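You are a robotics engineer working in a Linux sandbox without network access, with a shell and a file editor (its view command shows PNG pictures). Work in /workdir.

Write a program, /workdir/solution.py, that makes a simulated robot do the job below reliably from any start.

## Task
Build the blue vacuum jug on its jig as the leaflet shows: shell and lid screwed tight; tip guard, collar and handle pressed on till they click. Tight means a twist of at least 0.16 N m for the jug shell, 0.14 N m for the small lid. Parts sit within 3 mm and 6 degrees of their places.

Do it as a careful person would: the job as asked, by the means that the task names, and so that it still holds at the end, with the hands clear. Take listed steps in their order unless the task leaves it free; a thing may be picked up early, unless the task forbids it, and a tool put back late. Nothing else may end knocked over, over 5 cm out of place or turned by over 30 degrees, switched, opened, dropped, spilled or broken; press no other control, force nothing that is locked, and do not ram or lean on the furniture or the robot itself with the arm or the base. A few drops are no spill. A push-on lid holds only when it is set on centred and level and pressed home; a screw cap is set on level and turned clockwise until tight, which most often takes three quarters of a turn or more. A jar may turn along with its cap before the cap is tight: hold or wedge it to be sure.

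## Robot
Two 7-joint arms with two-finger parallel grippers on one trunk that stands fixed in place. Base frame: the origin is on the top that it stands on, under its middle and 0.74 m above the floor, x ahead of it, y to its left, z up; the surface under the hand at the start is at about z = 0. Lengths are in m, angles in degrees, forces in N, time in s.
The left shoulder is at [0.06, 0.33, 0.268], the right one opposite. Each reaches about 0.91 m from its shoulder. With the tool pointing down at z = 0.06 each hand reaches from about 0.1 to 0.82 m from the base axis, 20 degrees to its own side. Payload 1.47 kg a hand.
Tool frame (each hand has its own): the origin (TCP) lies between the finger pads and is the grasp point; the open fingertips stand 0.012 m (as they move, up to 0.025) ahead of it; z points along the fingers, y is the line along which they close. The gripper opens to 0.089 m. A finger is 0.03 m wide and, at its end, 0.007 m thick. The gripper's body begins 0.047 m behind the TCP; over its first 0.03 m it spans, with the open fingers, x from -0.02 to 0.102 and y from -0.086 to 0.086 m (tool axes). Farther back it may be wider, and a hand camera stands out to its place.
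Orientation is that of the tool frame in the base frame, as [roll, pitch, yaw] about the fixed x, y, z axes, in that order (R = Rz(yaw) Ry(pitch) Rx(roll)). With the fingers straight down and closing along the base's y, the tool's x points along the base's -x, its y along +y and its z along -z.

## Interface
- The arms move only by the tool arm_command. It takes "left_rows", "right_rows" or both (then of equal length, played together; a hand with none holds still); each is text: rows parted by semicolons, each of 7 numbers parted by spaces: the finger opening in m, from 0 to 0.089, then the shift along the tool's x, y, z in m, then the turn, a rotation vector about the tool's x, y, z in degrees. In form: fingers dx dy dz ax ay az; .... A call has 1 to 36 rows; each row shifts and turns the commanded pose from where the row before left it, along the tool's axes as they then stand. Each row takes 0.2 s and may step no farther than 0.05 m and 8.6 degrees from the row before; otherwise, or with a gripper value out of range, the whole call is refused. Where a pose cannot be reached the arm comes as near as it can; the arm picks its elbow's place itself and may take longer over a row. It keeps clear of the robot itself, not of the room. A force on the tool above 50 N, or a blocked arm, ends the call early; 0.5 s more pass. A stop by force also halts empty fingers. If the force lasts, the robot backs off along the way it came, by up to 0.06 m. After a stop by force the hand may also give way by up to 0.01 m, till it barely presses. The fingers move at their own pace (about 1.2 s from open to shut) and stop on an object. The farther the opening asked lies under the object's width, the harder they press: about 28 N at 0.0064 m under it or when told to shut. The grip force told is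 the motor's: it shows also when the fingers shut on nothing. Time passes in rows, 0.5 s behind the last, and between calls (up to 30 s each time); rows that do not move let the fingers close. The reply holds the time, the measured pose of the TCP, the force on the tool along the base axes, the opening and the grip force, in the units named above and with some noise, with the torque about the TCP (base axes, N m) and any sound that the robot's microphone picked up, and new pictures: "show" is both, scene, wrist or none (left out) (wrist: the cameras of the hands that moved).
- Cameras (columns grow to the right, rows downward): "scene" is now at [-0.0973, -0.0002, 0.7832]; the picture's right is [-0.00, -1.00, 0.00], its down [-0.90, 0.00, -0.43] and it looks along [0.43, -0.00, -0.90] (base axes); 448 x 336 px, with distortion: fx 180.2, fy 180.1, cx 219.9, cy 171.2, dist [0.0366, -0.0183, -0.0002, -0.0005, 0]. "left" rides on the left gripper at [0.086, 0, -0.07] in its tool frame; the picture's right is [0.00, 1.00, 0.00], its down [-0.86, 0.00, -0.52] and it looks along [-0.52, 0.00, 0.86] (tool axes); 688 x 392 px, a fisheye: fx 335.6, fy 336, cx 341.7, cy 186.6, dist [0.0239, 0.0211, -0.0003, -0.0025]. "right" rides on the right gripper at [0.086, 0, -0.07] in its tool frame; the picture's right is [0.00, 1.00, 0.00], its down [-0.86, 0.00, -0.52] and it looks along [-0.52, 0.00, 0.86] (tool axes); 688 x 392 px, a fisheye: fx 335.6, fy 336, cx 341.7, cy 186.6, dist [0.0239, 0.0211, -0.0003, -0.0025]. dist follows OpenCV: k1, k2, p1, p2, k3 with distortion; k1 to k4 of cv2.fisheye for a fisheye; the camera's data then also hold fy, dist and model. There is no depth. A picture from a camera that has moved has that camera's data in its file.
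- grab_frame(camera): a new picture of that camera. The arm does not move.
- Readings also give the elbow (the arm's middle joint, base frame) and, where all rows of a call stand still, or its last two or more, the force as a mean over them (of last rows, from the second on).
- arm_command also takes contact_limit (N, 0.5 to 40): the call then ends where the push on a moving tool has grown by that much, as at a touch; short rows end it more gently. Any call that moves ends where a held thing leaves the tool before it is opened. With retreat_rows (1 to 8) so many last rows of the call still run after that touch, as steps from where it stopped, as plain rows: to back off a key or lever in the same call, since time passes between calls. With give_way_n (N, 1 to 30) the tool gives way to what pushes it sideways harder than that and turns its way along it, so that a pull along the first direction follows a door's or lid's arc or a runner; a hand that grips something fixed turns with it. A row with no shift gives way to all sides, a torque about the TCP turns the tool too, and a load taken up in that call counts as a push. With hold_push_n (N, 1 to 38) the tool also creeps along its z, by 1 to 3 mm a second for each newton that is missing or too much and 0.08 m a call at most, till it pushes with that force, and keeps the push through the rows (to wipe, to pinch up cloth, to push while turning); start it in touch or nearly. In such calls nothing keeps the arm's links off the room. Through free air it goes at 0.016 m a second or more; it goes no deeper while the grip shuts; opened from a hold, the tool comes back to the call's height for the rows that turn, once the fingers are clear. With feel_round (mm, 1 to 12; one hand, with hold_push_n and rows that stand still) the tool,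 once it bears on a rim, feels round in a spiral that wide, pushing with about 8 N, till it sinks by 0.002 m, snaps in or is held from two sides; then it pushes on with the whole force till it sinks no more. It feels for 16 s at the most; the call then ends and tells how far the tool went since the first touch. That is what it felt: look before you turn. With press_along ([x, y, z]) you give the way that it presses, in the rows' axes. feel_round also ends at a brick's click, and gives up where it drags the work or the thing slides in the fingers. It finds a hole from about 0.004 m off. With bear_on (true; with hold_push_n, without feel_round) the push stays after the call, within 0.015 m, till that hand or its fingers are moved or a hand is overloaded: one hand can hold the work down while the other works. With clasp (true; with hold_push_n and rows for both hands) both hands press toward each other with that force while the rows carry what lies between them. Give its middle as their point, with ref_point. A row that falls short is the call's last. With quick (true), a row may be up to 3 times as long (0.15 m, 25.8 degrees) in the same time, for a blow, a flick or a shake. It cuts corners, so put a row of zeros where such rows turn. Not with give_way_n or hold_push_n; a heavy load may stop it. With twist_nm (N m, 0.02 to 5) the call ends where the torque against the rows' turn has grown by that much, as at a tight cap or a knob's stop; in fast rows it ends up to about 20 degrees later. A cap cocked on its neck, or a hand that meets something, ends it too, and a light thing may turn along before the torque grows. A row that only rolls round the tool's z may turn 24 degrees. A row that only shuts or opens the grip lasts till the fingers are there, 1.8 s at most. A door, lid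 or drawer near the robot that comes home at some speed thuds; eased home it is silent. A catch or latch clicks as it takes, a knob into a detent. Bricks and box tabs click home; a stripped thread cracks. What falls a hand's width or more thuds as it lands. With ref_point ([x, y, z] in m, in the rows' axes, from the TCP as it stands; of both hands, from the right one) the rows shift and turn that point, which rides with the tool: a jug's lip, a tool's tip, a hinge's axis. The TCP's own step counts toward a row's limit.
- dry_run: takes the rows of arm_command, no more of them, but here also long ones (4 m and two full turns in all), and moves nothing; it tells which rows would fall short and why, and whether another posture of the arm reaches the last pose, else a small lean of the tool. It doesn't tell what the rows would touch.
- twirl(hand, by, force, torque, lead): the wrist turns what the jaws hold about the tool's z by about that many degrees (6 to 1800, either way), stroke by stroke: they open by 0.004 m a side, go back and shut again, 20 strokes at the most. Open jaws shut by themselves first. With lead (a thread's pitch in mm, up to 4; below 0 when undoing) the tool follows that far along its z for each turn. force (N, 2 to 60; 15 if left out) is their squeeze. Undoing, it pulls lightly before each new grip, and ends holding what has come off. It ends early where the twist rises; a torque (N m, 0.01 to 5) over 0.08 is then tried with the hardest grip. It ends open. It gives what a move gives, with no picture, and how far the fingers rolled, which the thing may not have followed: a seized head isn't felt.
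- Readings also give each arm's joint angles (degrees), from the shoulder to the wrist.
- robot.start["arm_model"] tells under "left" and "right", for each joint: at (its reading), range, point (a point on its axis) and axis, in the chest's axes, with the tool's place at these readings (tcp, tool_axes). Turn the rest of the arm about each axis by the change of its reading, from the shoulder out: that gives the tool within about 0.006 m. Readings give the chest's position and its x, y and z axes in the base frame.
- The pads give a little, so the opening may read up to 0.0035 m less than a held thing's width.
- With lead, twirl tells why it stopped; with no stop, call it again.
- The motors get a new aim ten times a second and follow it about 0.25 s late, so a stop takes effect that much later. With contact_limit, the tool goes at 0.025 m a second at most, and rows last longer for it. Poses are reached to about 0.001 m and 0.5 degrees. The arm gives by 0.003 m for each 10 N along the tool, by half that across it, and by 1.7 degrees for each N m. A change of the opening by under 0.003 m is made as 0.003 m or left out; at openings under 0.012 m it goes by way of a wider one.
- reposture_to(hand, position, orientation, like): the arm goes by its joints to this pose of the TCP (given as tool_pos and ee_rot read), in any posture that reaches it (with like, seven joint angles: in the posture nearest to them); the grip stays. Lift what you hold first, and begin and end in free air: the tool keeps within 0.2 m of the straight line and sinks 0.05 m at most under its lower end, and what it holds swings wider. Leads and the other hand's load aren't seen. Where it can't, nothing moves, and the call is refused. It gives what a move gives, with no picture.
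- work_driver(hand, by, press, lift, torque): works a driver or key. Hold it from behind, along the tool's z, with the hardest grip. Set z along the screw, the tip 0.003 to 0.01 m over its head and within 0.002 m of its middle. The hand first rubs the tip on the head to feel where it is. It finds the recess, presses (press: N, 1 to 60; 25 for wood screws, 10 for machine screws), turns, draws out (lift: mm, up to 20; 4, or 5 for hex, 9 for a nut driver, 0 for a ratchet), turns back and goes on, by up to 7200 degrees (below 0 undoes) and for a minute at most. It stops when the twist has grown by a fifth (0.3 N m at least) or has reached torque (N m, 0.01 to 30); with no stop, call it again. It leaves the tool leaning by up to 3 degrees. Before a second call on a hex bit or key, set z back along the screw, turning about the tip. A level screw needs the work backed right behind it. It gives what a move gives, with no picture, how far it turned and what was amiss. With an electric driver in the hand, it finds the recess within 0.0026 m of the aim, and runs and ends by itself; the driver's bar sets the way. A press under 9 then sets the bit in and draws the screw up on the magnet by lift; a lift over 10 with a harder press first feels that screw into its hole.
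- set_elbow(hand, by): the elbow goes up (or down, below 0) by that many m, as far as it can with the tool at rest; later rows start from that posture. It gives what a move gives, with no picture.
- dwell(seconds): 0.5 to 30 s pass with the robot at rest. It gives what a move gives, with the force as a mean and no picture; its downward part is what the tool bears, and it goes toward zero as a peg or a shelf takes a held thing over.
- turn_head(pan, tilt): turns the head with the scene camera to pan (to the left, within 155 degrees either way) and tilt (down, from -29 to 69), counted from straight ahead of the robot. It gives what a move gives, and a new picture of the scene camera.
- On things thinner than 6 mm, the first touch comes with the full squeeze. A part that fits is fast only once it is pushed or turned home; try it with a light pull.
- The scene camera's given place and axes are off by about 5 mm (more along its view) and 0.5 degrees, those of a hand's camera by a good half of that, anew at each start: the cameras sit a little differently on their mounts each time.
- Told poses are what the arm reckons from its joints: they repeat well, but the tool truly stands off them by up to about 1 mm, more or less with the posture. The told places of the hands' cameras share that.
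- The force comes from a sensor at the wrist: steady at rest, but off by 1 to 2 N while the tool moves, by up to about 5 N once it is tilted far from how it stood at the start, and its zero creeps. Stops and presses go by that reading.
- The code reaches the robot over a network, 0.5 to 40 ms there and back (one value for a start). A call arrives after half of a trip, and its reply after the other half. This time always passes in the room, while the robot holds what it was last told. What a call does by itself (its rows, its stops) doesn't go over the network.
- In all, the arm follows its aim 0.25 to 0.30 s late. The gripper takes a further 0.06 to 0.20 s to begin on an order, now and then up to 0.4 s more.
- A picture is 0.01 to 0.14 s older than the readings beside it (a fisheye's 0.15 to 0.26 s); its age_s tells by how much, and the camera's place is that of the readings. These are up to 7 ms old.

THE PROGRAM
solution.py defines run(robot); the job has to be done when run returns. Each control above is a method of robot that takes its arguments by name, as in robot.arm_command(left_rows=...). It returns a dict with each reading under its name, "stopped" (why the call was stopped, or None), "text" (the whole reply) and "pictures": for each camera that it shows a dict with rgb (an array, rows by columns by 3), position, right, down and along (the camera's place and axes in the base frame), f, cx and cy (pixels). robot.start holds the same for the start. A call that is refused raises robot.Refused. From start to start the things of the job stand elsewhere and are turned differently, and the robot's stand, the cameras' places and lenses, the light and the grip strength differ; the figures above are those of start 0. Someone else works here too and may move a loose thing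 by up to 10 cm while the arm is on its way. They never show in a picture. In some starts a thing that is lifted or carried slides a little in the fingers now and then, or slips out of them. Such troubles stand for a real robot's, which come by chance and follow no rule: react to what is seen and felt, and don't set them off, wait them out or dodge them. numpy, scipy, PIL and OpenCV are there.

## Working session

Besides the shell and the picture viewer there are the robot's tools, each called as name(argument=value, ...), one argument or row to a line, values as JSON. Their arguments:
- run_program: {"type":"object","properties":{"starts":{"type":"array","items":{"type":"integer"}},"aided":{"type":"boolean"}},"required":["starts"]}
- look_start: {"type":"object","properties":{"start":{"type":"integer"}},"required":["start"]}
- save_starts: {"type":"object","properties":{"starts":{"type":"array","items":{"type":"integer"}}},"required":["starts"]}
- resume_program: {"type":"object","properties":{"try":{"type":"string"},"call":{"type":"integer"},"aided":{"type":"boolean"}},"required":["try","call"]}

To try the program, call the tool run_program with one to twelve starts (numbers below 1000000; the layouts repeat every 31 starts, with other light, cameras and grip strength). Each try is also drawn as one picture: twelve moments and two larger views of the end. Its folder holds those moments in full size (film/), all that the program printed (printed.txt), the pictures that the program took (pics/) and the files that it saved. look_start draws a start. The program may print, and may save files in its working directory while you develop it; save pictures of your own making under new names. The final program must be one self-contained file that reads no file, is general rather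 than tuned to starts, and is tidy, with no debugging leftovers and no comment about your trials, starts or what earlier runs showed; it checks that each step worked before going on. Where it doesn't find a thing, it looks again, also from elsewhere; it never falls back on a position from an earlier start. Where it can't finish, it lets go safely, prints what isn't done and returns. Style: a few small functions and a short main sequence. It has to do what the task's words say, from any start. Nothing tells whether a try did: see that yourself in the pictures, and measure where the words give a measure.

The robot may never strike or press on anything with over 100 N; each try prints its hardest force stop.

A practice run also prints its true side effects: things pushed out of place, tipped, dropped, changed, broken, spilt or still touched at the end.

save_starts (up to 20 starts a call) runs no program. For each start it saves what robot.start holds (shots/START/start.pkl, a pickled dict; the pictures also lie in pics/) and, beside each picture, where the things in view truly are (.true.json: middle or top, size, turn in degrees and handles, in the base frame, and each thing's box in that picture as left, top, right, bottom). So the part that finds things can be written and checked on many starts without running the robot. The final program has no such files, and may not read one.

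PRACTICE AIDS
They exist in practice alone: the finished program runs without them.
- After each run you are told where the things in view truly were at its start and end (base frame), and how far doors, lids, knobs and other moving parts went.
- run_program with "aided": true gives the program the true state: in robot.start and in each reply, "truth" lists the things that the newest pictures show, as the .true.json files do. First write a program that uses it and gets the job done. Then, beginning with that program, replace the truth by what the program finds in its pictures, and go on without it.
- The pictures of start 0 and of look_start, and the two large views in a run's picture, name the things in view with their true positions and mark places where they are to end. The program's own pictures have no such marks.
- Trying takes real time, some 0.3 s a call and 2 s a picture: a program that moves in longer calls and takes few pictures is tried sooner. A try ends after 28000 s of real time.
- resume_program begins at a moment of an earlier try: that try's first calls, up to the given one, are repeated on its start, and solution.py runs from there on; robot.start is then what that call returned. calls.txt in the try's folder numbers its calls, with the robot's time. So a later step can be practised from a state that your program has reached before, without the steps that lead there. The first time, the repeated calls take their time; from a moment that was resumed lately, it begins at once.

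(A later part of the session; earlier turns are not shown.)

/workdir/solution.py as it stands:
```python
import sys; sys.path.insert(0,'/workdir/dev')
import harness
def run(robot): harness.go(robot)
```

```bash
cd /workdir && ls && cat build.sh && cat e.sh && wc -l src/*.py dev/jug.py solution.py && cat src/4_arms.py
```

```text
build.sh
dev
e.sh
m1.png
m2.png
pics
runs
shots
solution.py
src
start0
tab.py
tab2.py
cat /workdir/src/*.py > /workdir/dev/jug.py
export PYTHONPATH=$PYTHONPATH:/workdir/dev
   218 src/1_geometry.py
   130 src/2_parts.py
   373 src/3_vision.py
   391 src/4_arms.py
   221 src/5_cell.py
   432 src/6_steps.py
   345 src/7_work.py
  2110 dev/jug.py
     3 solution.py
  4223 total

# ---------------------------------------------------------------- arms

CAMERA = Pose([0.086, 0, -0.07], turn("y", -31) @ turn("z", 90))
COLUMN = Shape([(0, 0), (68, 0), (80, 35), (80, 100), (62, 135), (62, 320), (0, 320)], rims=[(62, 320)])
GIRTH = np.array([(0, -0.034, 0, 0.018), (0, 0.034, 0, 0.018)])  # the robot keeps these balls off its columns too
PADS = 18
LONGEST_LEG = np.array([50, 50, 50, 50, 30, 30, 70])
BENDING = 0.25 * MM
POSTURES = np.array([[-0.7 * swing, -10, swing, 130, 0, 55, 0] for swing in (0, -30, 30, -60, 60)], float)


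def finger_reach(opening):
    """How far the fingertips stand ahead of the TCP; the jaws swing on 55 mm links."""
    return math.sqrt(0.055 ** 2 - (opening / 2 - 0.009) ** 2) - 0.030


def hand_balls(opening, load=None):
    """Balls (x, y, z, radius; tool frame) that cover the hand, those of the pads first and those of its load last."""
    tip, half = finger_reach(opening), opening / 2
    balls = [(x, s * (half + r), tip - back, r) for s in (-1, 1) for x in (-0.011, 0, 0.011)
             for back, r in ((0.004, 0.004), (0.016, 0.006), (0.030, 0.007))]
    for s in (-1, 1):
        balls += [(0, s * (half + 0.014), tip - 0.047, 0.014), (0, s * (half + 0.030), tip - 0.070, 0.013)]
        balls += [(x, s * 0.042, -0.059, 0.013) for x in (-0.015, 0.015)]
        balls += [(0, s * 0.022, z, 0.034) for z in (-0.080, -0.120)]
    balls += [(-0.04, 0, -0.098, 0.026), (0.055, 0, -0.105, 0.015), (0.088, 0, -0.080, 0.024)]
    balls += [(0, 0, z, 0.046) for z in (-0.170, -0.215, -0.255)]
    return np.vstack([balls, load.balls]) if load else np.array(balls)


def gap(balls, pose, solids):
    """The least gap between the solids and balls that ride with the pose."""
    return min((solid(pose.apply(balls[:, :3])) - balls[:, 3]).min() for solid in solids)


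def lifted(tool, height):
    """The tool raised by that much. Near an arm's column, which bulges, it is drawn outward too."""
    away = (tool.p - [0.06, math.copysign(0.33, tool.p[1]), 0]) * [1, 1, 0]
    return tool.shifted(height * (UP + away / norm(away) * np.clip((0.15 - norm(away)) / 0.09, 0, 0.5)))


def hand_shape(opening):
    """The fingers and the hand's body, as far as they stand in the camera's way."""
    tip, half = finger_reach(opening) / MM, opening / 2 / MM
    finger = [(16, half + 0.5, half + 9, tip - 45, tip + 1), (13, half + 4, half + 18, tip - 60, tip - 7),
              (17, max(half - 14, 0), half + 42, -75, tip - 42), (36, 0, 57, -150, -45)]
    return Shape(blocks=[[(-x, x), sorted((s * inner, s * outer)), (back, front)]
                         for x, inner, outer, back, front in finger for s in (-1, 1)])


@dataclass
class Load:
    """A part in the hand, how it is held and its pose in the tool frame. `cost` tells how awkward the grip is, `rest`
    is how the part can be set down from it, and `swing` how far it may swing (radians)."""
    part: Thing
    hold: "Hold"
    pose: Pose
    cost: float = 0.0
    rest: Pose = field(default_factory=Pose)
    sighting: Sighting = None
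    swing: float = 0.0

    @property
    def balls(self):
        points = np.vstack(self.part.shape.hulls)
        points = self.pose.apply(points[np.linspace(0, len(points) - 1, 60).astype(int)])
        return np.column_stack([points, 2 * MM + self.swing * norm(points)])


class Chain:
    """Kinematics of one arm, for many postures at a time (joint angles in degrees)."""

    def __init__(self, model, chest):
        self.zero, self.range = np.array(model["at"]), np.array(model["range"])
        self.points = np.array(model["point"] + [model["tcp"]]) + chest
        self.axes = np.array(model["axis"]) / norm(model["axis"])[:, None]
        self.tool = np.array(model["tool_axes"]).T

    def forward(self, q):
        """Tool places and axes, and the joints' places and axes."""
        R, p = np.tile(np.eye(3), (len(q), 1, 1)), np.tile(self.points[0], (len(q), 1))
        places, axes = [], []
        for i, angle in enumerate(np.radians(q - self.zero).T[..., None, None]):
            places.append(p)
            axes.append(R @ self.axes[i])
            cross = np.cross(np.eye(3), self.axes[i])
            R = R @ (np.eye(3) + np.sin(angle) * cross + (1 - np.cos(angle)) * (cross @ cross))
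            p = p + R @ (self.points[i + 1] - self.points[i])
        return p, R @ self.tool, np.stack(places, 1), np.stack(axes, 1)

    def solve(self, poses, seeds, steps=25):
        """Postures near the seeds that reach the poses, and which of them do. Joint 3 stays as seeded."""
        goal_p, goal_R = np.array([g.p for g in poses]), np.array([g.R for g in poses])
        q = np.array(seeds, float)
        for _ in range(steps):
            p, R, places, axes = self.forward(q)
            error = np.hstack([goal_p - p, 0.3 * Rotation.from_matrix(goal_R @ R.transpose(0, 2, 1)).as_rotvec()])
            J = np.concatenate([np.cross(axes, p[:, None] - places), 0.3 * axes], 2)
            J[:, 2] = 0
            step = (J @ np.linalg.solve(J.transpose(0, 2, 1) @ J + 1e-4 * np.eye(6), error[..., None]))[..., 0]
            q += np.degrees(step) * np.minimum(1, 0.6 / (abs(step).max(1, keepdims=True) + 1e-9))
            q[:, ::2] = wrap(q[:, ::2])
        return q, (norm(error) < 0.5 * MM) & (self.slack(q) > 1)

    def slack(self, q):
        return np.minimum(q - self.range[:, 0], self.range[:, 1] - q).min(1)

    def balls(self, q, hand):
        """Centres of balls that cover hand, wrist, forearm, elbow and upper arm, and their radii."""
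        p, R, places, axes = self.forward(q)
        shoulder, elbow, wrist = places[:, 1], places[:, 3], places[:, 4]
        along = np.sign(((elbow - wrist) * axes[:, 4]).sum(1, keepdims=True)) * axes[:, 4]
        links = [wrist + k * along for k in (0, 0.08, 0.16, 0.24)]
        links += [elbow + k * axes[:, 3] for k in (-0.07, 0, 0.07)]
        links += [shoulder + k * (places[:, 2] - shoulder) for k in (0.65, 0.35)]
        centres = np.concatenate([p[:, None] + hand[:, :3] @ R.transpose(0, 2, 1), np.stack(links, 1)], 1)
        return centres, np.append(hand[:, 3], [0.062] * len(links))


class Arm:
    """One arm: its readings, its camera, straight moves of the tool and planned moves by the joints."""

    def __init__(self, cell, side):
        self.cell, self.side = cell, side
        self.chain = Chain(cell.robot.start["arm_model"][side], cell.robot.start["chest position"])
        self.shoulder = self.chain.points[0]
        self.outward = 1 if side == "left" else -1
        self.opening = OPEN
        self.aimed = self.pose
        self.mount = Pose()
        self.load = None
        self.shunned, self.trail = np.full((1, 7), 999.0), []

    def reading(self, name):
        return self.cell.readings[f"{self.side}_{name}"]

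    @property
    def pose(self):
        return Pose(self.reading("tool_pos"), turn("xyz", self.reading("ee_rot")))

    @property
    def joints(self):
        return np.array(self.reading("joint angles"))

    @property
    def wound(self):
        """How far the wrist is turned clockwise from the middle of its range."""
        return -self.outward * self.joints[6]

    @property
    def width(self):
        return self.reading("grip_width")

    @property
    def force(self):
        return np.array(self.reading("force"))

    @property
    def load_pose(self):
        return self.pose @ self.load.pose

    def rows(self, poses):
        """One row for each of the poses. Rows count from the commanded pose, `aimed`."""
        steps = [a.inverse() @ b for a, b in zip([self.aimed, *poses], poses)]
        rows = [(self.opening, *step.p, *Rotation.from_matrix(step.R).as_rotvec(degrees=True)) for step in steps]
        return {f"{self.side}_rows": "; ".join(" ".join(f"{value:.6f}" for value in row) for row in rows)}

    def can_follow(self, poses):
        """Whether the robot would let the tool go on through the poses. If not, this posture is shunned from now on."""
        short = "fall short" in self.cell.robot.dry_run(**self.rows(poses))["text"]
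        if short:
            self.shun(self.joints)
        return not short

    def follow(self, poses, **options):
        """Lead the tool through the poses."""
        reply = self.cell.call("arm_command", **self.rows(poses), **options)
        way, self.aimed = poses[-1].p - self.aimed.p, poses[-1]
        if "on the row's line" in reply["text"]:
            self.aimed = self.aimed.shifted(way * (way @ (self.pose.p - self.aimed.p)) / max(way @ way, 1e-12))
        elif "hold_push_n" in options and not reply["stopped"]:
            self.aimed = Pose(self.pose.p, self.aimed.R)
        elif reply["stopped"] or norm(self.pose.p - self.aimed.p) > 0.005 + MM * norm(self.force):
            self.aimed = self.pose
            why = reply["stopped"] or "it fell short"
            if "twist_nm" not in options or "left the tool" in why or "its limit" in why:
                self.halt(why)
        return reply

    def halt(self, why):
        """The arm runs on a little after a stop, and further rows count from where it comes to rest."""
        self.cell.call("dwell", seconds=0.5)
        self.aimed, self.cell.stopped_at = self.pose, self.pose.p
        raise Trouble(f"the {self.side} hand did not get there ({why})")

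    def wait(self, rows=1, **options):
        return self.follow([self.aimed] * rows, **options)

    def fingers(self, opening):
        self.opening = float(np.clip(opening, 0, OPEN))
        self.wait(2)

    def move(self, goal, step=0.02, **options):
        """Move the tool along a straight line; tells whether a touch ended the move."""
        now = self.aimed
        by = np.append(goal.p - now.p, Rotation.from_matrix(goal.R @ now.R.T).as_rotvec(degrees=True))
        count = int(np.clip(math.ceil(max(norm(by[:3]) / step, norm(by[3:]) / 6)), 1, 36))
        return bool(self.follow([nudged(now, by * (k + 1) / count) for k in range(count)], **options)["stopped"])

    def rise(self, height, step=0.02, **options):
        return self.move(self.aimed.shifted(height * UP), step, **options)

    def ease(self):
        """Take back a push that was held through a call."""
        self.wait(8, hold_push_n=1, give_way_n=1)

    def press(self, force, done):
        """Bear down step by step, up to that force or till `done(how far the tool has sunk)`, then ease off.
        The arm bends outward under the push, so its aim is led inward against that."""
        start, slack = self.pose.p, self.force
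        inward = (self.shoulder - start) * [1, 1, 0] / norm((self.shoulder - start)[:2])
        while (self.force - slack)[2] < force and not done(start[2] - self.pose.p[2]):
            aside = (start - self.pose.p + BENDING * (self.force - slack)) * [0.7, 0.7, 0]
            depth = np.clip((force - (self.force - slack)[2]) * BENDING, MM, 2 * MM)
            self.move(self.aimed.shifted(aside + depth * (0.4 * inward - UP)))
        self.move(Pose([*start[:2], self.pose.p[2] + 0.5 * MM], self.aimed.R), step=0.003)

    def twist(self, about, degrees, rate=6, **options):
        """Turn the tool clockwise about the vertical through a point; tells whether a torque ended the turn."""
        count = math.ceil(abs(degrees) / rate)
        poses = [self.aimed.spun(-degrees * (k + 1) / count, about) for k in range(count)]
        return bool(self.follow(poses, **options)["stopped"])

    def settle(self, goal, point=(0, 0, 0)):
        """Move to the goal, and correct what the arm's sag and coarse steps leave over at a point of the tool frame."""
        self.move(goal)
        miss = goal.apply(point) - self.pose.apply(point)
        if abs(miss).max() > 0.65 * MM:
            self.move(goal.shifted(miss.round(3) * (abs(miss) > 0.65 * MM)))

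    def grasp(self, load, pose):
        """Shut the fingers on a part that lies at `pose`; they centre it between them."""
        self.load = replace(load)
        self.fingers(load.hold.width - load.hold.squeeze)
        self.load.pose = load.pose.shifted(self.pose.inverse().apply((pose @ load.pose.inverse()).p) * [1, 0, 1])
        self.check_grip()

    def holds(self):
        """Whether the fingers stand and press as they should on the part that they took."""
        if not self.load:
            return False
        if self.reading("gripper_force") < 1:
            self.wait(3)
        hold = self.load.hold
        return -min(0.0035, 0.8 * hold.squeeze) < self.width - hold.width < 0.003 and self.reading("gripper_force") > 1

    def check_grip(self):
        if not self.holds():
            raise Trouble(f"the fingers stand at {self.width / MM:.1f} mm, not at {self.load.hold.width / MM:.1f}")

    def release(self):
        self.cell.last[self.load.part] = self.load_pose
        opening, self.load = self.load.hold.width + 0.009, None
        self.fingers(opening)

    def withdraw(self):
        """Draw the hand back along its fingers, or upward where there is no room behind it."""
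        goals = [self.aimed.backed(back).shifted(up * UP) for back, up in ((0.057, 0), (0.04, 0.04), (0, 0.057))]
        rooms = np.minimum(self.room_at(goals, self.cell.solids([self.cell.in_work])), 0.002)
        for room, goal in sorted(zip(rooms, goals), key=lambda pair: -pair[0]):
            if room > rooms.max() - 0.004 and self.can_follow([goal]):
                self.move(self.aimed.shifted(0.2 * (goal.p - self.aimed.p)), step=0.004)
                self.move(goal)
                return

    def look(self, blinds=()):
        picture = self.wait(show="wrist")["pictures"][self.side]
        return View(picture, self.mount, [hand_shape(self.width).at(self.pose), *blinds])

    def room(self, q, solids, opening=None, load=None):
        """For each posture, the least gap to the solids, the bench and the robot itself."""
        hand, bare = hand_balls(self.width if opening is None else opening, load or self.load), len(hand_balls(OPEN))
        centres, radii = self.chain.balls(q, np.vstack([GIRTH, hand]))
        column = COLUMN.distance(centres[:, :len(hand) + 4] - self.shoulder * [1, 1, 0]) - radii[:len(hand) + 4]
        centres, radii = centres[:, 2:], radii[2:]
        gaps = np.min([solid(centres) for solid in solids], 0) - radii
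        above = (centres[..., 2] - radii)[:, :bare]
        above[:, :PADS] += np.where(above[:, :PADS] > -2 * MM, 1, 0)
        other = self.cell.other(self)
        others, other_radii = other.chain.balls(other.joints[None], hand_balls(OPEN, other.load)[PADS:])
        between = (norm(centres[:, PADS:, None] - others[0]) - radii[PADS:, None] - other_radii).min((1, 2))
        beside = (cylinder(Pose(other.shoulder), 0.085, -0.3, 0.05)(centres) - radii).min(1)
        return np.min([gaps.min(1), above.min(1), column.min(1), between - 0.03, beside - 0.01], 0)

    def room_at(self, poses, solids):
        """The room that the arm would have at each of the poses, going there from its present posture."""
        q, good = self.chain.solve(poses, [self.joints] * len(poses))
        return np.where(good, self.room(q, solids), -1)

    def shun(self, posture):
        self.shunned = np.vstack([self.shunned, posture])

    def allowed(self, q):
        """Which postures are neither folded far back nor like one that has not worked."""
        return (q[:, 1] > -60) & (abs(q[:, None, :6] - self.shunned[:, :6]).max(2).min(1) > 5)

    def options(self, ways, solids, opening=None, load=None):
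        """Rank the postures in which the arm can go each way (a list of tool poses) without a touch.

        Returns (cost, index of the way, posture at its first pose), the cheapest first."""
        index = np.repeat(np.arange(len(ways)), len(POSTURES))
        wrists = np.array([way[0].p - 0.25 * way[0].R[:, 2] for way in ways])[index] - self.shoulder
        q = np.tile(POSTURES, (len(ways), 1))
        q[:, 0] -= self.outward * np.degrees(np.arctan2(wrists[:, 1], wrists[:, 0]))
        cost, first = abs(q[:, 2]) / 60, None
        for k in range(len(ways[0])):
            before = q
            q, good = self.chain.solve([ways[i][k] for i in index], q, steps=12 if k else 35)
            room = self.room(q, solids, opening, load)
            good &= (room > 0.002) & self.allowed(q) & ((k == 0) | (abs(q - before).max(1) < 70))
            cost = cost + np.maximum(0, 1 - room / 0.025) ** 2 * 8 + np.maximum(0, 1 - self.chain.slack(q) / 25) * 2
            cost = cost + np.maximum(0, 1 - q[:, 3] / 60) * 4 + np.maximum(0, -45 - q[:, 1]) / 5 + abs(q[:, 6]) / 200
            first = (first if k else q)[good]
            q, cost, index = q[good], cost[good], index[good]
            if not len(q):
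                return []
        return [(cost[i], index[i], first[i]) for i in np.argsort(cost)]

    def route(self, goal, solids, swing=0.2):
        """The postures of a clear way from the present one to `goal`, a low one with a load; empty if there is none.
        The postures that the arm has lately come through are among those tried."""
        ends, solids = np.array([self.joints, goal]), [*solids, lambda points: points[..., 2]]
        shifts = [(x, y, z) for z in (0.05, 0.12, 0.22)
                  for x, y in ((0, 0), (0.07, 0), (-0.07, 0), (0, 0.07), (0, -0.07))]
        poses = [Pose(p + by, R) for p, R in zip(*self.chain.forward(ends)[:2]) for by in shifts]
        vias, good = self.chain.solve(poses, np.repeat(ends, len(shifts), 0), steps=15)
        rests = [[pan, lift - 25, 0, 115 - lift, 0, 65 + 2 * lift, ends[:, 6].mean()]
                 for pan in (0, 30, 60) for lift in (-5, 10)]
        nodes = np.vstack([ends, vias[good], rests, *self.trail[-12:]])
        load = self.load and replace(self.load, swing=swing)
        gaps = self.room(nodes, solids, load=load)
        usable = (gaps > 0.015) & self.allowed(nodes) | (np.arange(len(nodes)) < 2)
        nodes, gaps = nodes[usable], np.minimum(0.02, gaps[usable] - 0.003)
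        heights = self.chain.forward(nodes)[0][:, 2] * bool(load)
        lengths = norm((nodes[:, None] - nodes) * [1, 1, 1, 1, 0.4, 0.6, 0.2]) + 25 + 400 * heights
        clear = set()
        while True:
            total, before = dijkstra(lengths, indices=0, return_predecessors=True)
            if total[1] > 1e4:
                return []
            path = [1]
            while path[0]:
                path.insert(0, before[path[0]])
            for a, b in set(zip(path, path[1:])) - clear:
                t = np.linspace(0, 1, 5 + int(abs(nodes[a] - nodes[b]).max() / 2))
                along = np.clip(np.minimum(t, 1 - t) * lengths[a, b] / 60 - 0.3, 0, 1)
                wanted = along * 0.02 + (1 - along) * np.where(t < 0.5, gaps[a], gaps[b])
                if (self.room(nodes[a] + np.outer(t, nodes[b] - nodes[a]), solids, load=load) >= wanted).all():
                    clear.add((a, b))
                else:
                    lengths[a, b] = 1e5
            if clear.issuperset(zip(path, path[1:])):
                return list(nodes[path])

    def travel(self, goal, solids):
        """Go by the joints to the posture `goal`, in legs too short to stray far; tells whether it got there."""
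        path = self.route(goal, solids) or self.route(goal, solids, swing=0.05)
        self.trail += path[:-1]
        legs = [np.linspace(a, b, 2 + int(abs((b - a) / LONGEST_LEG).max()))[1:] for a, b in zip(path, path[1:])]
        for q in itertools.chain(*legs):
            pose = Pose(*(part[0] for part in self.chain.forward(q[None])[:2]))
            try:
                reply = self.cell.call("reposture_to", hand=self.side, position=pose.p.tolist(), like=q.tolist(),
                                       orientation=Rotation.from_matrix(pose.R).as_euler("xyz", degrees=True).tolist())
            except self.cell.robot.Refused:
                self.shun(q)
                return False
            self.aimed = pose
            if reply["stopped"] or norm(self.force) > 20:
                self.shun(goal)
                self.halt(reply["stopped"] or "it touches something")
        return bool(path)

    def go(self, ways, skip=()):
        """Go to the first pose of the best of the ways that can be reached; returns that way, or None."""
        for _, index, q in self.options(ways, self.cell.solids(skip))[:8]:
            if self.travel(q, self.cell.solids()):
                return ways[index]
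        return None
```

```bash
cd /workdir && cat src/5_cell.py src/6_steps.py
```

```text
# ---------------------------------------------------------------- the work cell

SEARCH_ORDER = [JIG, LEAFLET, SHELL, GASKET, RING, STRAINER, LID, COLLAR, CAP, CUSHION, GUARD, STAND, LINER, CUP]
OVERVIEWS = [(0.30, 0.10), (0.30, -0.10), (0.30, 0.38), (0.30, -0.34), (0.47, 0.36), (0.17, 0.12), (0.47, -0.34),
             (0.36, 0.50), (0.17, -0.14), (0.42, 0.0), (0.55, 0.44), (0.55, -0.44), (0.20, 0.48), (0.20, -0.48)]
TILES, TILE = list(itertools.product((0.12, 0.36, 0.58), (-0.46, -0.15, 0.15, 0.46))), np.array([0.16, 0.16, 0.015])
HEAD_POLE = cylinder(Pose([-0.01, 0, 0]), 0.06, 0, 0.9)
HALF_BENCH = 0.63


class Cell:
    """The robot with its latest readings, and where the things on its bench are known to be. `in_work` is the part
    whose place would be in doubt after a trouble, and `engaged` the one that is caught in the jug but not yet home."""

    def __init__(self, robot):
        self.robot, self.readings = robot, dict(robot.start)
        self.arms = [Arm(self, "left"), Arm(self, "right")]
        self.where, self.last = {}, {}
        self.missing = set(SEARCH_ORDER)
        self.built, self.in_work, self.engaged = [], None, None
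        self.heard, self.stopped_at = "", None
        centres, radii = self.arms[0].chain.balls(self.arms[0].joints[None], hand_balls(OPEN))
        self.wall = max(HALF_BENCH - 0.1, (centres[..., 1] + radii).max() + 0.01)

    def call(self, name, **arguments):
        reply = getattr(self.robot, name)(**arguments)
        self.readings.update(reply)
        self.heard += "".join(line for line in reply["text"].splitlines() if line.startswith("heard"))
        return reply

    def enter(self, thing, pose):
        """Note where a thing is. The stand is found with the handle on it."""
        self.where[thing] = pose
        self.missing.discard(thing)
        if thing is STAND:
            self.where[HANDLE] = pose @ ON_STAND

    def lose(self, thing):
        """The thing is no longer known to be where it was."""
        if thing in self.where:
            self.last[thing] = self.where.pop(thing)
        self.missing.add(thing)

    def other(self, arm):
        return self.arms[arm is self.arms[0]]

    def solids(self, skip=(), where=None):
        """What an arm has to keep clear of. While things are missing, that is all the space they could fill."""
        solids = [thing.solid(pose) for thing, pose in (where or self.where).items() if thing not in skip]
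        wall = self.where[JIG].p[1] + HALF_BENCH if JIG in self.where else self.wall
        solids += [HEAD_POLE, lambda points: wall - points[..., 1]]
        if self.missing:
            span = max(thing.span for thing in self.missing) + 0.01
            solids += [cylinder(self.where[part], 0.05, 0, part.shape.height + span) for part in self.built]
            solids.append(lambda points: points[..., 2] - span)
        return solids

    def blinds(self, *but):
        return [thing.solid(pose) for thing, pose in self.where.items() if thing not in but]

    def park(self, arm):
        """Bring an arm to its rest, unless it holds something."""
        rests = [Pose([x, y * arm.outward, 0.36], tool_down(0)) for x, y in ((0.33, 0.36), (0.38, 0.30))]
        for _ in range(3):
            if arm.load or any(norm(arm.pose.p - rest.p) < 0.01 or arm.go([[rest]]) for rest in rests):
                return
            arm.withdraw()
        raise Trouble(f"the {arm.side} arm finds no way to its rest")

    def park_both(self):
        for arm in sorted(self.arms, key=lambda arm: arm.pose.p[2]):
            self.park(arm)

    def overview(self, spot, views):
        """Add a picture from above that spot to the views, if a hand gets there."""
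        arm = self.arms[bool(spot[1] < 0)]
        self.park(self.other(arm))
        for lean in (-31, -15, -45):
            tools = [tool_down(yaw, lean) for yaw in (0, 180)]
            if arm.go([[Pose([*spot, 0] - R @ CAMERA.apply(0.45 * UP), R)] for R in tools]):
                views.append(arm.look())
                for thing in self.where:
                    self.mark(thing, views[-1:])
                return

    def search(self, things, least):
        """Look from above one spot after another, `least` of them at least, till the things are found."""
        views = []
        for spot in OVERVIEWS:
            self.overview(spot, views)
            if len(views) >= least and self.identify(things, views):
                break
        self.park_both()
        if not self.missing.isdisjoint([JIG, LEAFLET]):
            raise Trouble("the jig or the leaflet is not found")

    def mark(self, thing, views):
        for view in views:
            if thing is LEAFLET:
                view.blinds.append(thing.solid(self.where[thing]))
            elif thing is not CUP:
                view.claim(thing.shape, self.where[thing])

    def hints(self, thing):
        """Places worth a look for a thing that others may hide: the cup under the liner, the leaflet behind the jig."""
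        if thing is CUP and LINER in self.where:
            return [Pose(self.where[LINER].p * [1, 1, 0])]
        if thing is LEAFLET and JIG in self.where:
            return [Pose(self.where[JIG].p + [0.19, aside, 0]) for aside in (-0.08, 0, 0.08)]
        return []

    def identify(self, things, views):
        """Enter those of the missing things that the views show; tells whether that was all of them."""
        for thing in [thing for thing in things if thing in self.missing]:
            hints = self.hints(thing)
            pose = find(thing, views, hints)
            if pose and min(norm((thing.middle(pose) - view.pose.p)[:2]) for view in views) > 0.2:
                self.overview(thing.middle(pose)[:2], views)
                pose = find(thing, views, hints)
            if pose:
                self.enter(thing, thing.settled(pose))
                self.mark(thing, views)
        return self.missing.isdisjoint(things)

    def mask(self, view):
        """Leave the arms' columns and the known things on the bench out of a picture."""
        for arm in self.arms:
            view.claim(COLUMN, Pose(arm.shoulder * [1, 1, 0]))
        for thing, pose in self.where.items():
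            if thing not in (JIG, *self.built):
                (view.claim if thing in (LEAFLET, SHELL, LINER, HANDLE) else view.discount)(thing.shape, pose)
        return view

    def look_around(self, point, distance):
        """Pictures of a place from up to four sides; from lower down if one hand looks at what the other holds."""
        views, arms = [], sorted((arm for arm in self.arms if not arm.load), key=lambda arm: norm(arm.shoulder - point))
        leans = (0, -15) if len(arms) == 2 else (35, 15, 0)
        for yaw in heading(point - arms[0].shoulder) + np.array([-135, -45, 45, 135]):
            tools = [tool_down(yaw + aside, lean) for lean in leans for aside in (0, -20, 20)]
            for arm, away in itertools.product(arms, distance + np.array([0, 0.05, 0.1, 0.18])):
                self.park(self.other(arm))
                if arm.go([[Pose(point - R @ CAMERA.apply([0, -0.1 * away, away]), R)] for R in tools]):
                    if arm.opening < OPEN:
                        arm.fingers(OPEN)
                    views.append(arm.look(self.blinds()))
                    views[-1].claim(hand_shape(arm.width), arm.pose)
                    break
        return views

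    def review(self, parts):
        """Where a hand was stopped, something may have been moved into its way: see which parts are still in place."""
        if self.stopped_at is not None:
            place, self.stopped_at = self.stopped_at * [1, 1, 0], None
            views = self.look_around(place, 0.25)
            self.park_both()
            for part in [part for part in parts if part in self.where and views]:
                if confirm(part, self.where[part], views)[0] < 0.55 * part.least(self.where[part]):
                    self.lose(part)

    def scan(self, thing, middle, half, hints):
        """The rating and the pose of what looks most like the thing, with its lowest point in a box."""
        views = [self.mask(view) for view in self.look_around(middle + thing.span / 4 * UP, 0.2 + half[0] / 3)]
        if len(views) < 2:
            return 0, None
        poses = [view.locate(thing, hint, 0.003) for hint in hints for view in views]
        poses += hunt(thing, views, np.maximum(middle - half, [-1, -1, 0]), middle + half)
        poses = [fit_all(thing.shape, pose, views) for pose in poses]
        solids = [*self.blinds(STAND, LEAFLET), lambda points: points[..., 2]]
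        return max(((rating(thing, pose, views, solids), pose) for pose in poses), key=lambda rated: rated[0])

    def recover(self, thing, places=()):
        """Hunt for a thing that may lie any way up: in the places given as (middle, half size, poses worth a try),
        then near where it last was, then all over the bench. What looks like it gets a closer look."""
        jig = self.where[JIG]
        last = thing.middle(self.last.get(thing, jig))[:2]
        spots = [last, *sorted(np.array(TILES) + [0, jig.p[1]], key=lambda spot: norm(spot - last))]
        best, found = 0.6 * thing.likely, None
        for middle, half, hints in [*places, *((np.append(spot, TILE[2]), TILE, []) for spot in spots)]:
            score, pose = self.scan(thing, middle, half, hints)
            if score > 0.6 * thing.likely:
                lowest = thing.middle(pose) - thing.shape.depth(pose.R) * UP
                closer = self.scan(thing, lowest, np.array([0.015, 0.015, 0.006]), [pose])
                score, pose = closer if closer[0] > 0.75 * score else (0.75 * score, pose)
            if score > best:
                best, found = score, pose
            if best > thing.likely:
                break
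        self.park_both()
        if not found:
            raise Trouble(f"the {thing.name} is not found")
        self.enter(thing, thing.settled(found))

    def study_jig(self, arm, stations):
        """Pictures of the jig from the stations, each given as a heading and a height of the tool."""
        self.park(self.other(arm))
        jig, views = self.where[JIG], []
        for yaw, height in stations:
            yaw += heading(jig.p - arm.shoulder)
            for up in (0, 0.03, 0.08):
                if arm.go([[Pose(jig.p + (height + up) * UP, tool_down(yaw + d))] for d in (0, -20, 20)]):
                    views.append(arm.look(self.blinds(JIG)))
                    break
        return views

    def get_ready(self):
        """Find all things, and find out how each hand's camera sits on its mount."""
        for arm in self.arms:
            arm.rise(0.38 - arm.pose.p[2])
        self.search([JIG, LEAFLET], least=2)
        views = {arm: self.study_jig(arm, [(-45, 0.2), (135, 0.2)]) for arm in self.arms}
        for arm in self.arms:
            arm.mount, self.where[JIG] = calibrate(views[arm], self.where[JIG])
        self.lose(LEAFLET)
        self.search(SEARCH_ORDER, least=4)
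        for thing in [thing for thing in SEARCH_ORDER if thing in self.missing]:
            self.recover(thing)
        for arm in self.arms:
            views[arm] += self.study_jig(arm, [(90, 0.075), (-90, 0.075)])
            arm.mount, self.where[JIG] = calibrate(views[arm], self.where[JIG])


# ---------------------------------------------------------------- the leaflet's steps

SNUG, HARD = 0.2, 0.36
PAD_SPOTS = [(0, 0.008), (0, 0.005), (0.008, 0.006), (-0.008, 0.006), (0.011, 0.004), (-0.011, 0.004)]


@dataclass(eq=False)
class Hold:
    """A way to grip a part, in its own frame: the fingertips go down to `tips`, where it is `width` wide."""
    tips: float
    width: float
    squeeze: float = 0.007
    along: float = 0.0
    aside: float = 0.0
    yaws: tuple = range(0, 360, 10)
    leans: tuple = (0, 20, -20, 35, -35, -50)

    @property
    def opening(self):
        return min(OPEN, self.width + 0.013)

    def tool(self, yaw, lean, aside=0.0):
        """The tool's pose on the part. A leaning pad holds it near its lowest corner."""
        R = tool_down(yaw, lean)
        corner = 0.015 * np.sign(lean) * R[:, 0]
        beyond = (corner + 0.012 * R[:, 2]) * [1, 1, 0] * (0.6 if abs(lean) < 40 else 1)
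        place = [self.along, 0, self.tips] + aside * R[:, 1] + beyond
        return Pose(place - corner - finger_reach(self.width) * R[:, 2], R)

    def loads(self, part, leans):
        hand = hand_balls(self.width)[PADS:]
        tools = [self.tool(*way) for way in itertools.product(self.yaws, leans, {self.aside, -self.aside})]
        return [Load(part, self, tool.inverse(), (180 - tool.tilt) / 30) for tool in tools
                if gap(hand, tool, [part.shape.distance]) > 0]

    def headroom(self, tool):
        """How far the hand stays above the bench while its fingers shut."""
        tips = tool.p[2] + tool.R[2] @ [0, 0, finger_reach(self.width)]
        corner = tips - abs(tool.R[2, :2]) @ [0.015, self.opening / 2 + 0.007]
        return min(corner, gap(hand_balls(self.opening)[PADS:], tool, [lambda points: points[:, 2]]) - 0.003)

    def landing(self, part, tool):
        """The most upright pose in which the part can be let go on the bench, with the tool at that pose on it.
        The more it would still lean, the higher that may be. Just short of its side it could fall either way."""
        axis = np.cross(UP, tool.R[:, 2])
        for tilt in (*range(0, 65, 5), *range(90, 180, 5)):
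            R = Rotation.from_rotvec(tilt * axis / (norm(axis) + 1e-9), degrees=True).as_matrix()
            rest = Pose(max(0, part.shape.depth(R) - R[2] @ part.shape.middle) * UP, R)
            if (rest @ tool).tilt > 107 and self.headroom(rest @ tool) > -(3 + tilt / 5) * MM:
                return rest.shifted(max(0, -self.headroom(rest @ tool)) * UP)
        return rest

    def pinches(self, part, pose, solids):
        """Grips from all sides for a part that has tumbled to that pose, if need be with a corner of the pads."""
        hand, shut = hand_balls(self.opening), hand_balls(self.width) - [0, 0, 0, 2.5 * MM]
        for yaw, lean in itertools.product(self.yaws, range(-175, 180, 10)):
            R = tool_down(yaw, lean)
            point = [self.along, 0, min(self.tips + 0.004, part.shape.height - MM)] + self.aside * R[:, 1]
            for edge, depth in PAD_SPOTS if (pose.R @ R)[2, 2] < -0.45 and abs((pose.R @ R)[2, 1]) < 0.4 else ():
                tool = Pose(point + R @ [edge, 0, depth - finger_reach(self.width)], R)
                if (self.headroom(pose @ tool) > 0 and gap(hand, pose @ tool, solids) > 0.002
                        and gap(shut, tool, [part.shape.distance]) > 0):
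                    rest = self.landing(part, tool)
                    awkward = (360 - (pose @ tool).tilt - (rest @ tool).tilt) / 30 + abs(edge) / 0.005
                    fall = part.middle(rest)[2] - part.shape.depth(rest.R)
                    yield Load(part, self, tool.inverse(), rest.tilt / 4 + fall / 0.004 + awkward, rest)
< truncated lines 290-341 >
...1))[:35]
    arm.follow([centre.shifted(aside - 0.2 * MM * k * UP) for k, aside in enumerate([*rounds, np.zeros(3)])])
    lower(arm, seat, MM)


def drop_onto_hexagon(arm, step, seat):
    """Turn the cap under a light push till its socket takes the jig's hexagon."""
    for _ in range(2):
        if arm.load_pose.p[2] > step.home + 2.5 * MM:
            arm.twist(seat.p, 66, rate=3, hold_push_n=5, twist_nm=0.12)
            arm.ease()
    if arm.load_pose.p[2] > step.home + 2.5 * MM:
        raise Trouble("it does not drop onto the hexagon")


def clicks(arm, sink):
    """Push harder and harder till there is a click, or till the hand has sunk that far without one."""
    try:
        arm.press(43, lambda sunk: "snap" in arm.cell.heard or sunk > sink)
    except Trouble:
        if "snap" not in arm.cell.heard:  # the jolt of a click may trip the force stop
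            raise
        arm.cell.stopped_at = None
    return "snap" in arm.cell.heard


def touch_top(arm, step, seat):
    """Let go of the part and set the fingertips on its top; returns how far that stands too high."""
    opening, along = step.pushed_by
    top = Pose(seat.apply([along, 0, step.part.shape.height + finger_reach(opening)]), tool_down(arm.pose.yaw))
    arm.release()
    arm.rise(top.p[2] + 0.016 - arm.pose.p[2], step=0.006)
    arm.fingers(opening)
    arm.settle(top.shifted(0.014 * UP))
    arm.rise(-0.015, step=0.004, contact_limit=4)
    return max(0, arm.pose.p[2] - top.p[2])


def press_top(arm, step, seat):
    if not clicks(arm, touch_top(arm, step, seat) + 0.005):
        raise Trouble("it does not click")


def press(arm, step, seat):
    """Push the part home in the grip. Where it slides in the fingers instead, push on its top."""
    if not clicks(arm, 0.003):
        press_top(arm, step, seat)


def tamp(arm, step, seat):
    """A soft ring slides in the light grip where it drags, so it is pushed down from above."""
    touch_top(arm, step, seat)
    arm.press(10, lambda sunk: sunk > 0.012)


def tighten(arm, seat, slack):
    """Turn on by single degrees; tells whether the thread came to a hard stop, or stayed snug as the pads slid."""
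    twists = [0]
    while twists[-1] < HARD and np.sum(np.array(twists) > SNUG) < 22:
        if arm.wound > 150:
            return False
        arm.twist(seat.p, 1, hold_push_n=5)
        twists.append(abs(arm.reading("moment")[2] - slack))
    return True


def screw(arm, step, seat):
    """Turn it clockwise by half turns till it is tight."""
    arm.cell.engaged = step.part
    for _ in range(7):
        slack = arm.reading("moment")[2]
        stiff = arm.twist(seat.p, np.clip(110 - arm.wound, 12, 180), hold_push_n=5, twist_nm=0.1)
        tight = stiff and tighten(arm, seat, slack)
        if tight and arm.load_pose.p[2] > step.home + 2 * MM:
            raise Trouble("it is stiff before it is down")
        arm.ease()
        if tight:
            return
        regrip(arm, step, seat)
    raise Trouble("it does not get tight")


def regrip(arm, step, seat):
    """Let go, turn the hand back by half a turn above the part, and grip it again."""
    pose = Pose([*seat.p[:2], arm.load_pose.p[2]], turn("z", arm.load_pose.yaw))
    load = Load(step.part, step.hold, step.hold.tool(arm.pose.yaw + 180 - pose.yaw, 0).inverse())
    arm.release()
    arm.rise(0.024)
    arm.twist(arm.aimed.p, -180, rate=15)
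    arm.settle(pose @ load.pose.inverse())
    arm.grasp(load, pose)


@dataclass(eq=False)
class Step:
    """How a part goes on. Its underside is clear of the jug above `clear`, first bears on it at `touch` and ends at
    `home`; from `caught` down it may not be lifted off again. It is lined up with `base`, held with one of the `leans`
    and brought home by the `actions`. `spares` are further holds, good only for moving it about the bench. `pushed_by`
    is the opening of the fingers that push on its top, and where along it they do."""
    part: Thing
    hold: Hold
    clear: float
    touch: float
    home: float
    actions: tuple = (set_on,)
    base: Thing = JIG
    leans: tuple = (0,)
    beside: float = 0.0
    headings: tuple = range(0, 360, 30)
    spares: tuple = ()
    pushed_by: tuple = (0.0, 0.0)
    caught: float = 0.0

    def seats(self, jig):
        return [jig @ Pose([0, self.beside, self.home], turn("z", yaw)) for yaw in self.headings]

    def first_touch(self, seat):
        return seat.shifted((self.touch - self.home) * UP)

    @property
    def fastens(self):
        return self.actions[-1] in (press, press_top, screw)

    def sits(self, pose, seat, play):
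        """Whether the pose is the seat's, with that much play to the sides."""
        off = self.part.middle(pose) - self.part.middle(seat)
        turned = self.part in (COLLAR, HANDLE) and abs(wrap(pose.yaw - seat.yaw)) > 6
        return norm(off[:2]) < play and abs(off[2]) < 0.003 and pose.tilt < 6 and not turned


COARSE = range(0, 360, 20)
BESIDE_LUGS = (-40, -20, 0, 20, 40, 140, 160, 180, 200, 220)
NECK_LEANS = (0, 20, -20, 45, -45, 70, -70, 90, -90)
STEPS = [
    Step(CAP, Hold(0.0125, 0.0796), 0.018, 0.017, 0.012, (set_on, drop_onto_hexagon), spares=[Hold(0, 0.036)]),
    Step(GUARD, Hold(0.004, 0.0148), 0.032, 0.023, 0.0225, (set_on, press)),
    Step(CUSHION, Hold(0.003, 0.0348, squeeze=0.0018), 0.034, 0.0345, 0.022, (stir_on, tamp), pushed_by=(0.019, 0)),
    Step(LINER, Hold(0.122, 0.038, yaws=COARSE, leans=NECK_LEANS), 0.034, 0.026, 0.026, leans=NECK_LEANS,
         spares=[Hold(0.040, 0.0696, leans=(90, -90, 75, -75))]),
    Step(GASKET, Hold(0.005, 0.008, squeeze=0.005, aside=0.0175, leans=(20, -20, 35, -35)), 0.162, 0.154, 0.1535,
         leans=(20, -20), base=LINER, spares=[Hold(-0.004, 0.0034, squeeze=0.0034, aside=0.0205)]),
    Step(SHELL, Hold(0.124, 0.0508, yaws=COARSE, leans=NECK_LEANS), 0.165, 0.029, 0.024, (set_on, screw),
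         spares=[Hold(0.082, 0.083, leans=(90, -90)),
                 Hold(-0.004, 0.005, squeeze=0.005, aside=0.0415, yaws=COARSE, leans=(135, -135, 150, -150))],
         caught=0.029),
    Step(RING, Hold(0, 0.0608), 0.165, 0.163, 0.144, (stir_on,)),
    Step(COLLAR, Hold(0.018, 0.058, yaws=BESIDE_LUGS), 0.165, 0.150, 0.149, (set_on, press_top), headings=[-90],
         pushed_by=(0.046, 0)),
    Step(HANDLE, Hold(0.1055, 0.0149, along=0.010, yaws=(0, 180), leans=(0,)), 0.081, 0.068, 0.068, (set_on, press_top),
         beside=0.0572, headings=[-90], pushed_by=(0, 0.009),
         spares=[Hold(0.060, 0.008, squeeze=0.008, along=-0.023, yaws=(90, 270)),
                 Hold(0.060, 0.0149, along=-0.023, yaws=(0, 180))]),
    Step(STRAINER, Hold(0.037, 0.041), 0.185, 0.1465, 0.129, (feed_in,), spares=[Hold(0.010, 0.0267)], caught=0.1615),
    Step(LID, Hold(0.017, 0.059, yaws=BESIDE_LUGS), 0.185, 0.1763, 0.1723, (set_on, screw), headings=[-90],
         spares=[Hold(0.003, 0.042)], caught=0.1763),
]
STEP_OF = {step.part: step for step in STEPS}


# ---------------------------------------------------------------- planning

def taking(tool):
    return [tool.backed(0.06), tool, lifted(tool, 0.06)]


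def seating(cell, step, load):
    """Ways to bring the load onto the jug: from above, to the first touch, and on through a first turn."""
    ways, turns = [], (25, 50, 75) if step.part in (CAP, SHELL, LID) else ()
    for seat in step.seats(cell.where[JIG]):
        down = step.first_touch(seat) @ load.pose.inverse()
        above = down.shifted((step.clear + 0.04 - step.touch) * UP)
        ways.append([above, down, *(down.spun(-angle, seat.p) for angle in turns)])
    return ways


def putting(spots, load):
    return [taking(spot @ load.rest @ load.pose.inverse())[::-1] for spot in spots]


def around(cell, load, where):
    """What the hand has to keep clear of as it takes a part. The handle's top is gripped right above its stand."""
    on_stand = load.hold is STEP_OF[HANDLE].hold and where[HANDLE].tilt < 15
    return cell.solids([load.part, STAND] if on_stand else [load.part], where)


def plans(cell, loads, onward, skip, where, count=5):
    """(arm, load, posture) for the best ways to take a part such that one of the ways `onward(load)` is open."""
    grips = [(load, where[load.part] @ load.pose.inverse()) for load in loads]
    grips = [(load, taking(tool)) for load, tool in grips if tool.tilt > 115 and load.hold.headroom(tool) > -MM]
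    if not grips:
        return []
    loads, ways = zip(*grips)
    part, opening, near = loads[0].part, loads[0].hold.opening, around(cell, loads[0], where)
    picks = [(cost + loads[i].cost, arm, i, q) for arm in cell.arms for cost, i, q in arm.options(ways, near, opening)]
    found, tried = [], set()
    for cost, arm, i, q in sorted(picks, key=lambda pick: pick[0]):
        if (arm, i) in tried or len(found) == count or len(tried) == 40:
            continue
        tried.add((arm, i))
        rest = arm.options(onward(loads[i]), cell.solids([part, *skip], where), opening, loads[i])
        if rest and arm.route(q, cell.solids((), where)):
            found.append((cost + rest[0][0], arm, loads[i], q))
    return [plan[1:] for plan in sorted(found, key=lambda plan: plan[0])]


def seat_plans(cell, step, count=5, lying_at=None):
    """Plans to take the part straight to the jug, for when all steps before it are done."""
    before = {earlier.part: earlier.seats(cell.where[JIG])[0] for earlier in STEPS[:STEPS.index(step)]}
    where = {**cell.where, **before, step.part: lying_at or cell.where[step.part]}
    return plans(cell, step.hold.loads(step.part, step.leans), lambda load: seating(cell, step, load), [JIG, *before],
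                 where, count)


def crowding(cell, part):
    """A function that tells how much room places on the bench leave a part, and the hand that is to come for it."""
    solids = cell.solids([part]) + [cylinder(Pose(arm.shoulder), 0.11, -0.3, 0) for arm in cell.arms]
    return lambda places: np.min([solid(places) for solid in solids], 0)


def free_places(cell, part):
    """Places on the bench, first those where the hand has the most room."""
    jig = cell.where[JIG]
    places = bench_grid([(0.16, 0.5), (max(-0.5, jig.p[1] - 0.5), 0.55)], 0, 0.02).reshape(-1, 3)
    room = np.minimum(crowding(cell, part)(places), norm(places - jig.p) - 0.09)
    scores = np.minimum(room, 0.14) - 0.08 * norm(places - jig.p)
    scores[room < part.shape.radius + 0.02] = -1
    while scores.max() > -1:
        place = places[scores.argmax()]
        scores[norm(places - place) < 0.10] = -1
        yield place


def turned_round(part, spots):
    return [spot.spun(yaw, part.middle(spot)) for spot in spots for yaw in range(0, 360, 30)]


def standings(cell, step):
    """Poses in which to stand a part up: in its holder if it needs one, else where it can be put on from."""
    if step.part is HANDLE:
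        return [cell.where[STAND] @ ON_STAND @ Pose().spun(yaw, PEG) for yaw in (0, 180)]
    if step.part is LINER:
        return turned_round(LINER, [cell.where[CUP] @ IN_CUP])
    spots = (Pose(place) for place in free_places(cell, step.part) if seat_plans(cell, step, 1, Pose(place)))
    return turned_round(step.part, itertools.islice(spots, 5))


def lyings(cell, part, R):
    """Poses in which to lay a part down, tilted by `R`."""
    above = part.shape.depth(R) * UP - R @ part.shape.middle
    return turned_round(part, [Pose(place + above, R) for place in itertools.islice(free_places(cell, part), 5)])


def holder(part, spots):
    """The thing that a part is set into at those spots, if any."""
    return {LINER: [CUP], HANDLE: [STAND]}.get(part, []) if spots[0].tilt < 45 else []


def rightings(cell, step, pose):
    """Lists of grips by which a part at that pose may be stood up or brought nearer to that, the better ones first."""
    yield step.hold.loads(step.part, step.hold.leans)
    most = 1 if step.part is HANDLE else max(pose.tilt - 20, 30)
    for hold in () if step.part.tumbled else (step.hold, *step.spares):
        yield [load for load in hold.pinches(step.part, pose, cell.solids([step.part])) if load.rest.tilt < most]


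def shiftings(cell, step, pose):
    """Lists of grips by which a part that lies at that pose may be moved, to lie much as it does."""
    for hold in (step.hold, *step.spares):
        if step.part.tumbled:
            yield hold.loads(step.part, hold.leans)
        else:
            yield [replace(load, rest=Pose(), cost=(180 - (pose @ load.pose.inverse()).tilt) / 30)
                   for load in hold.pinches(step.part, pose, cell.solids([step.part]))]


def move_plans(cell, step, pose, grips, spots):
    """Plans to move a part from that pose to one of the spots, by the first list of `grips` that allows of any."""
    for loads in grips(cell, step, pose) if spots else ():
        found = plans(cell, loads, lambda load: putting(spots, load), holder(step.part, spots),
                      {**cell.where, step.part: pose})
        if found:
            return found
    return []


def restage_plans(cell, step):
    """Plans to stand a part up in a better place or else to lay it where that can be done, and the poses to aim for."""
    pose, stands = cell.where[step.part], standings(cell, step)
    found = move_plans(cell, step, pose, rightings, stands)
    if found or pose.tilt < 45:
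        return found, stands
    spots = lyings(cell, step.part, (step.part.tumbled[0][0] if step.part.tumbled else pose).R)
    if not step.part.tumbled:
        spots = [spot for spot in spots[::2] if move_plans(cell, step, spot, rightings, stands)]
    return move_plans(cell, step, pose, shiftings, spots), spots


def draggings(cell, part):
    """Lists of ways for shut fingers to draw a part along, into the open first and then toward the jig. They bear on
    its top, or else on the end of it that has the most room."""
    pose, middle, room = cell.where[part], part.middle(cell.where[part]), crowding(cell, part)
    level = middle + (part.shape.depth(-pose.R) - 2 * MM) * UP + square(0.08, MM)
    top = level[part.solid(pose)(level) < part.solid(pose)(level).min() + MM]
    ends = 0.15 * middle + 0.85 * pose.apply(np.vstack(part.shape.hulls))
    least = min(room(middle[None])[0] - 2 * MM, part.shape.radius)
    ring = middle + circle(part.shape.radius + 0.015, 0, 24)
    shifts = circle(max(0.025, part.shape.radius), 0, 12)
    shifts = [shift for shift in shifts if room(np.linspace(middle, middle + shift, 9)).min() > least]
    shifts.sort(key=lambda by: norm(middle + by - cell.where[JIG].p) - room(ring + by).clip(max=0.05).sum())
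    spots = top[norm(top - top.mean(0)).argmin()], ends[(room(ends) + room(ends + 0.06 * UP)).argmax()]
    for spot, shift, lean in itertools.product(spots, shifts[:4], (0, -25)):
        tools = [Pose(spot, tool_down(yaw, lean)) @ Pose([0.015 * (lean < 0), 0, -finger_reach(0)]) for yaw in COARSE]
        yield [[tool.shifted(by) for by in (0.05 * UP, 2 * MM * UP, 2 * MM * UP + shift)] for tool in tools]
```

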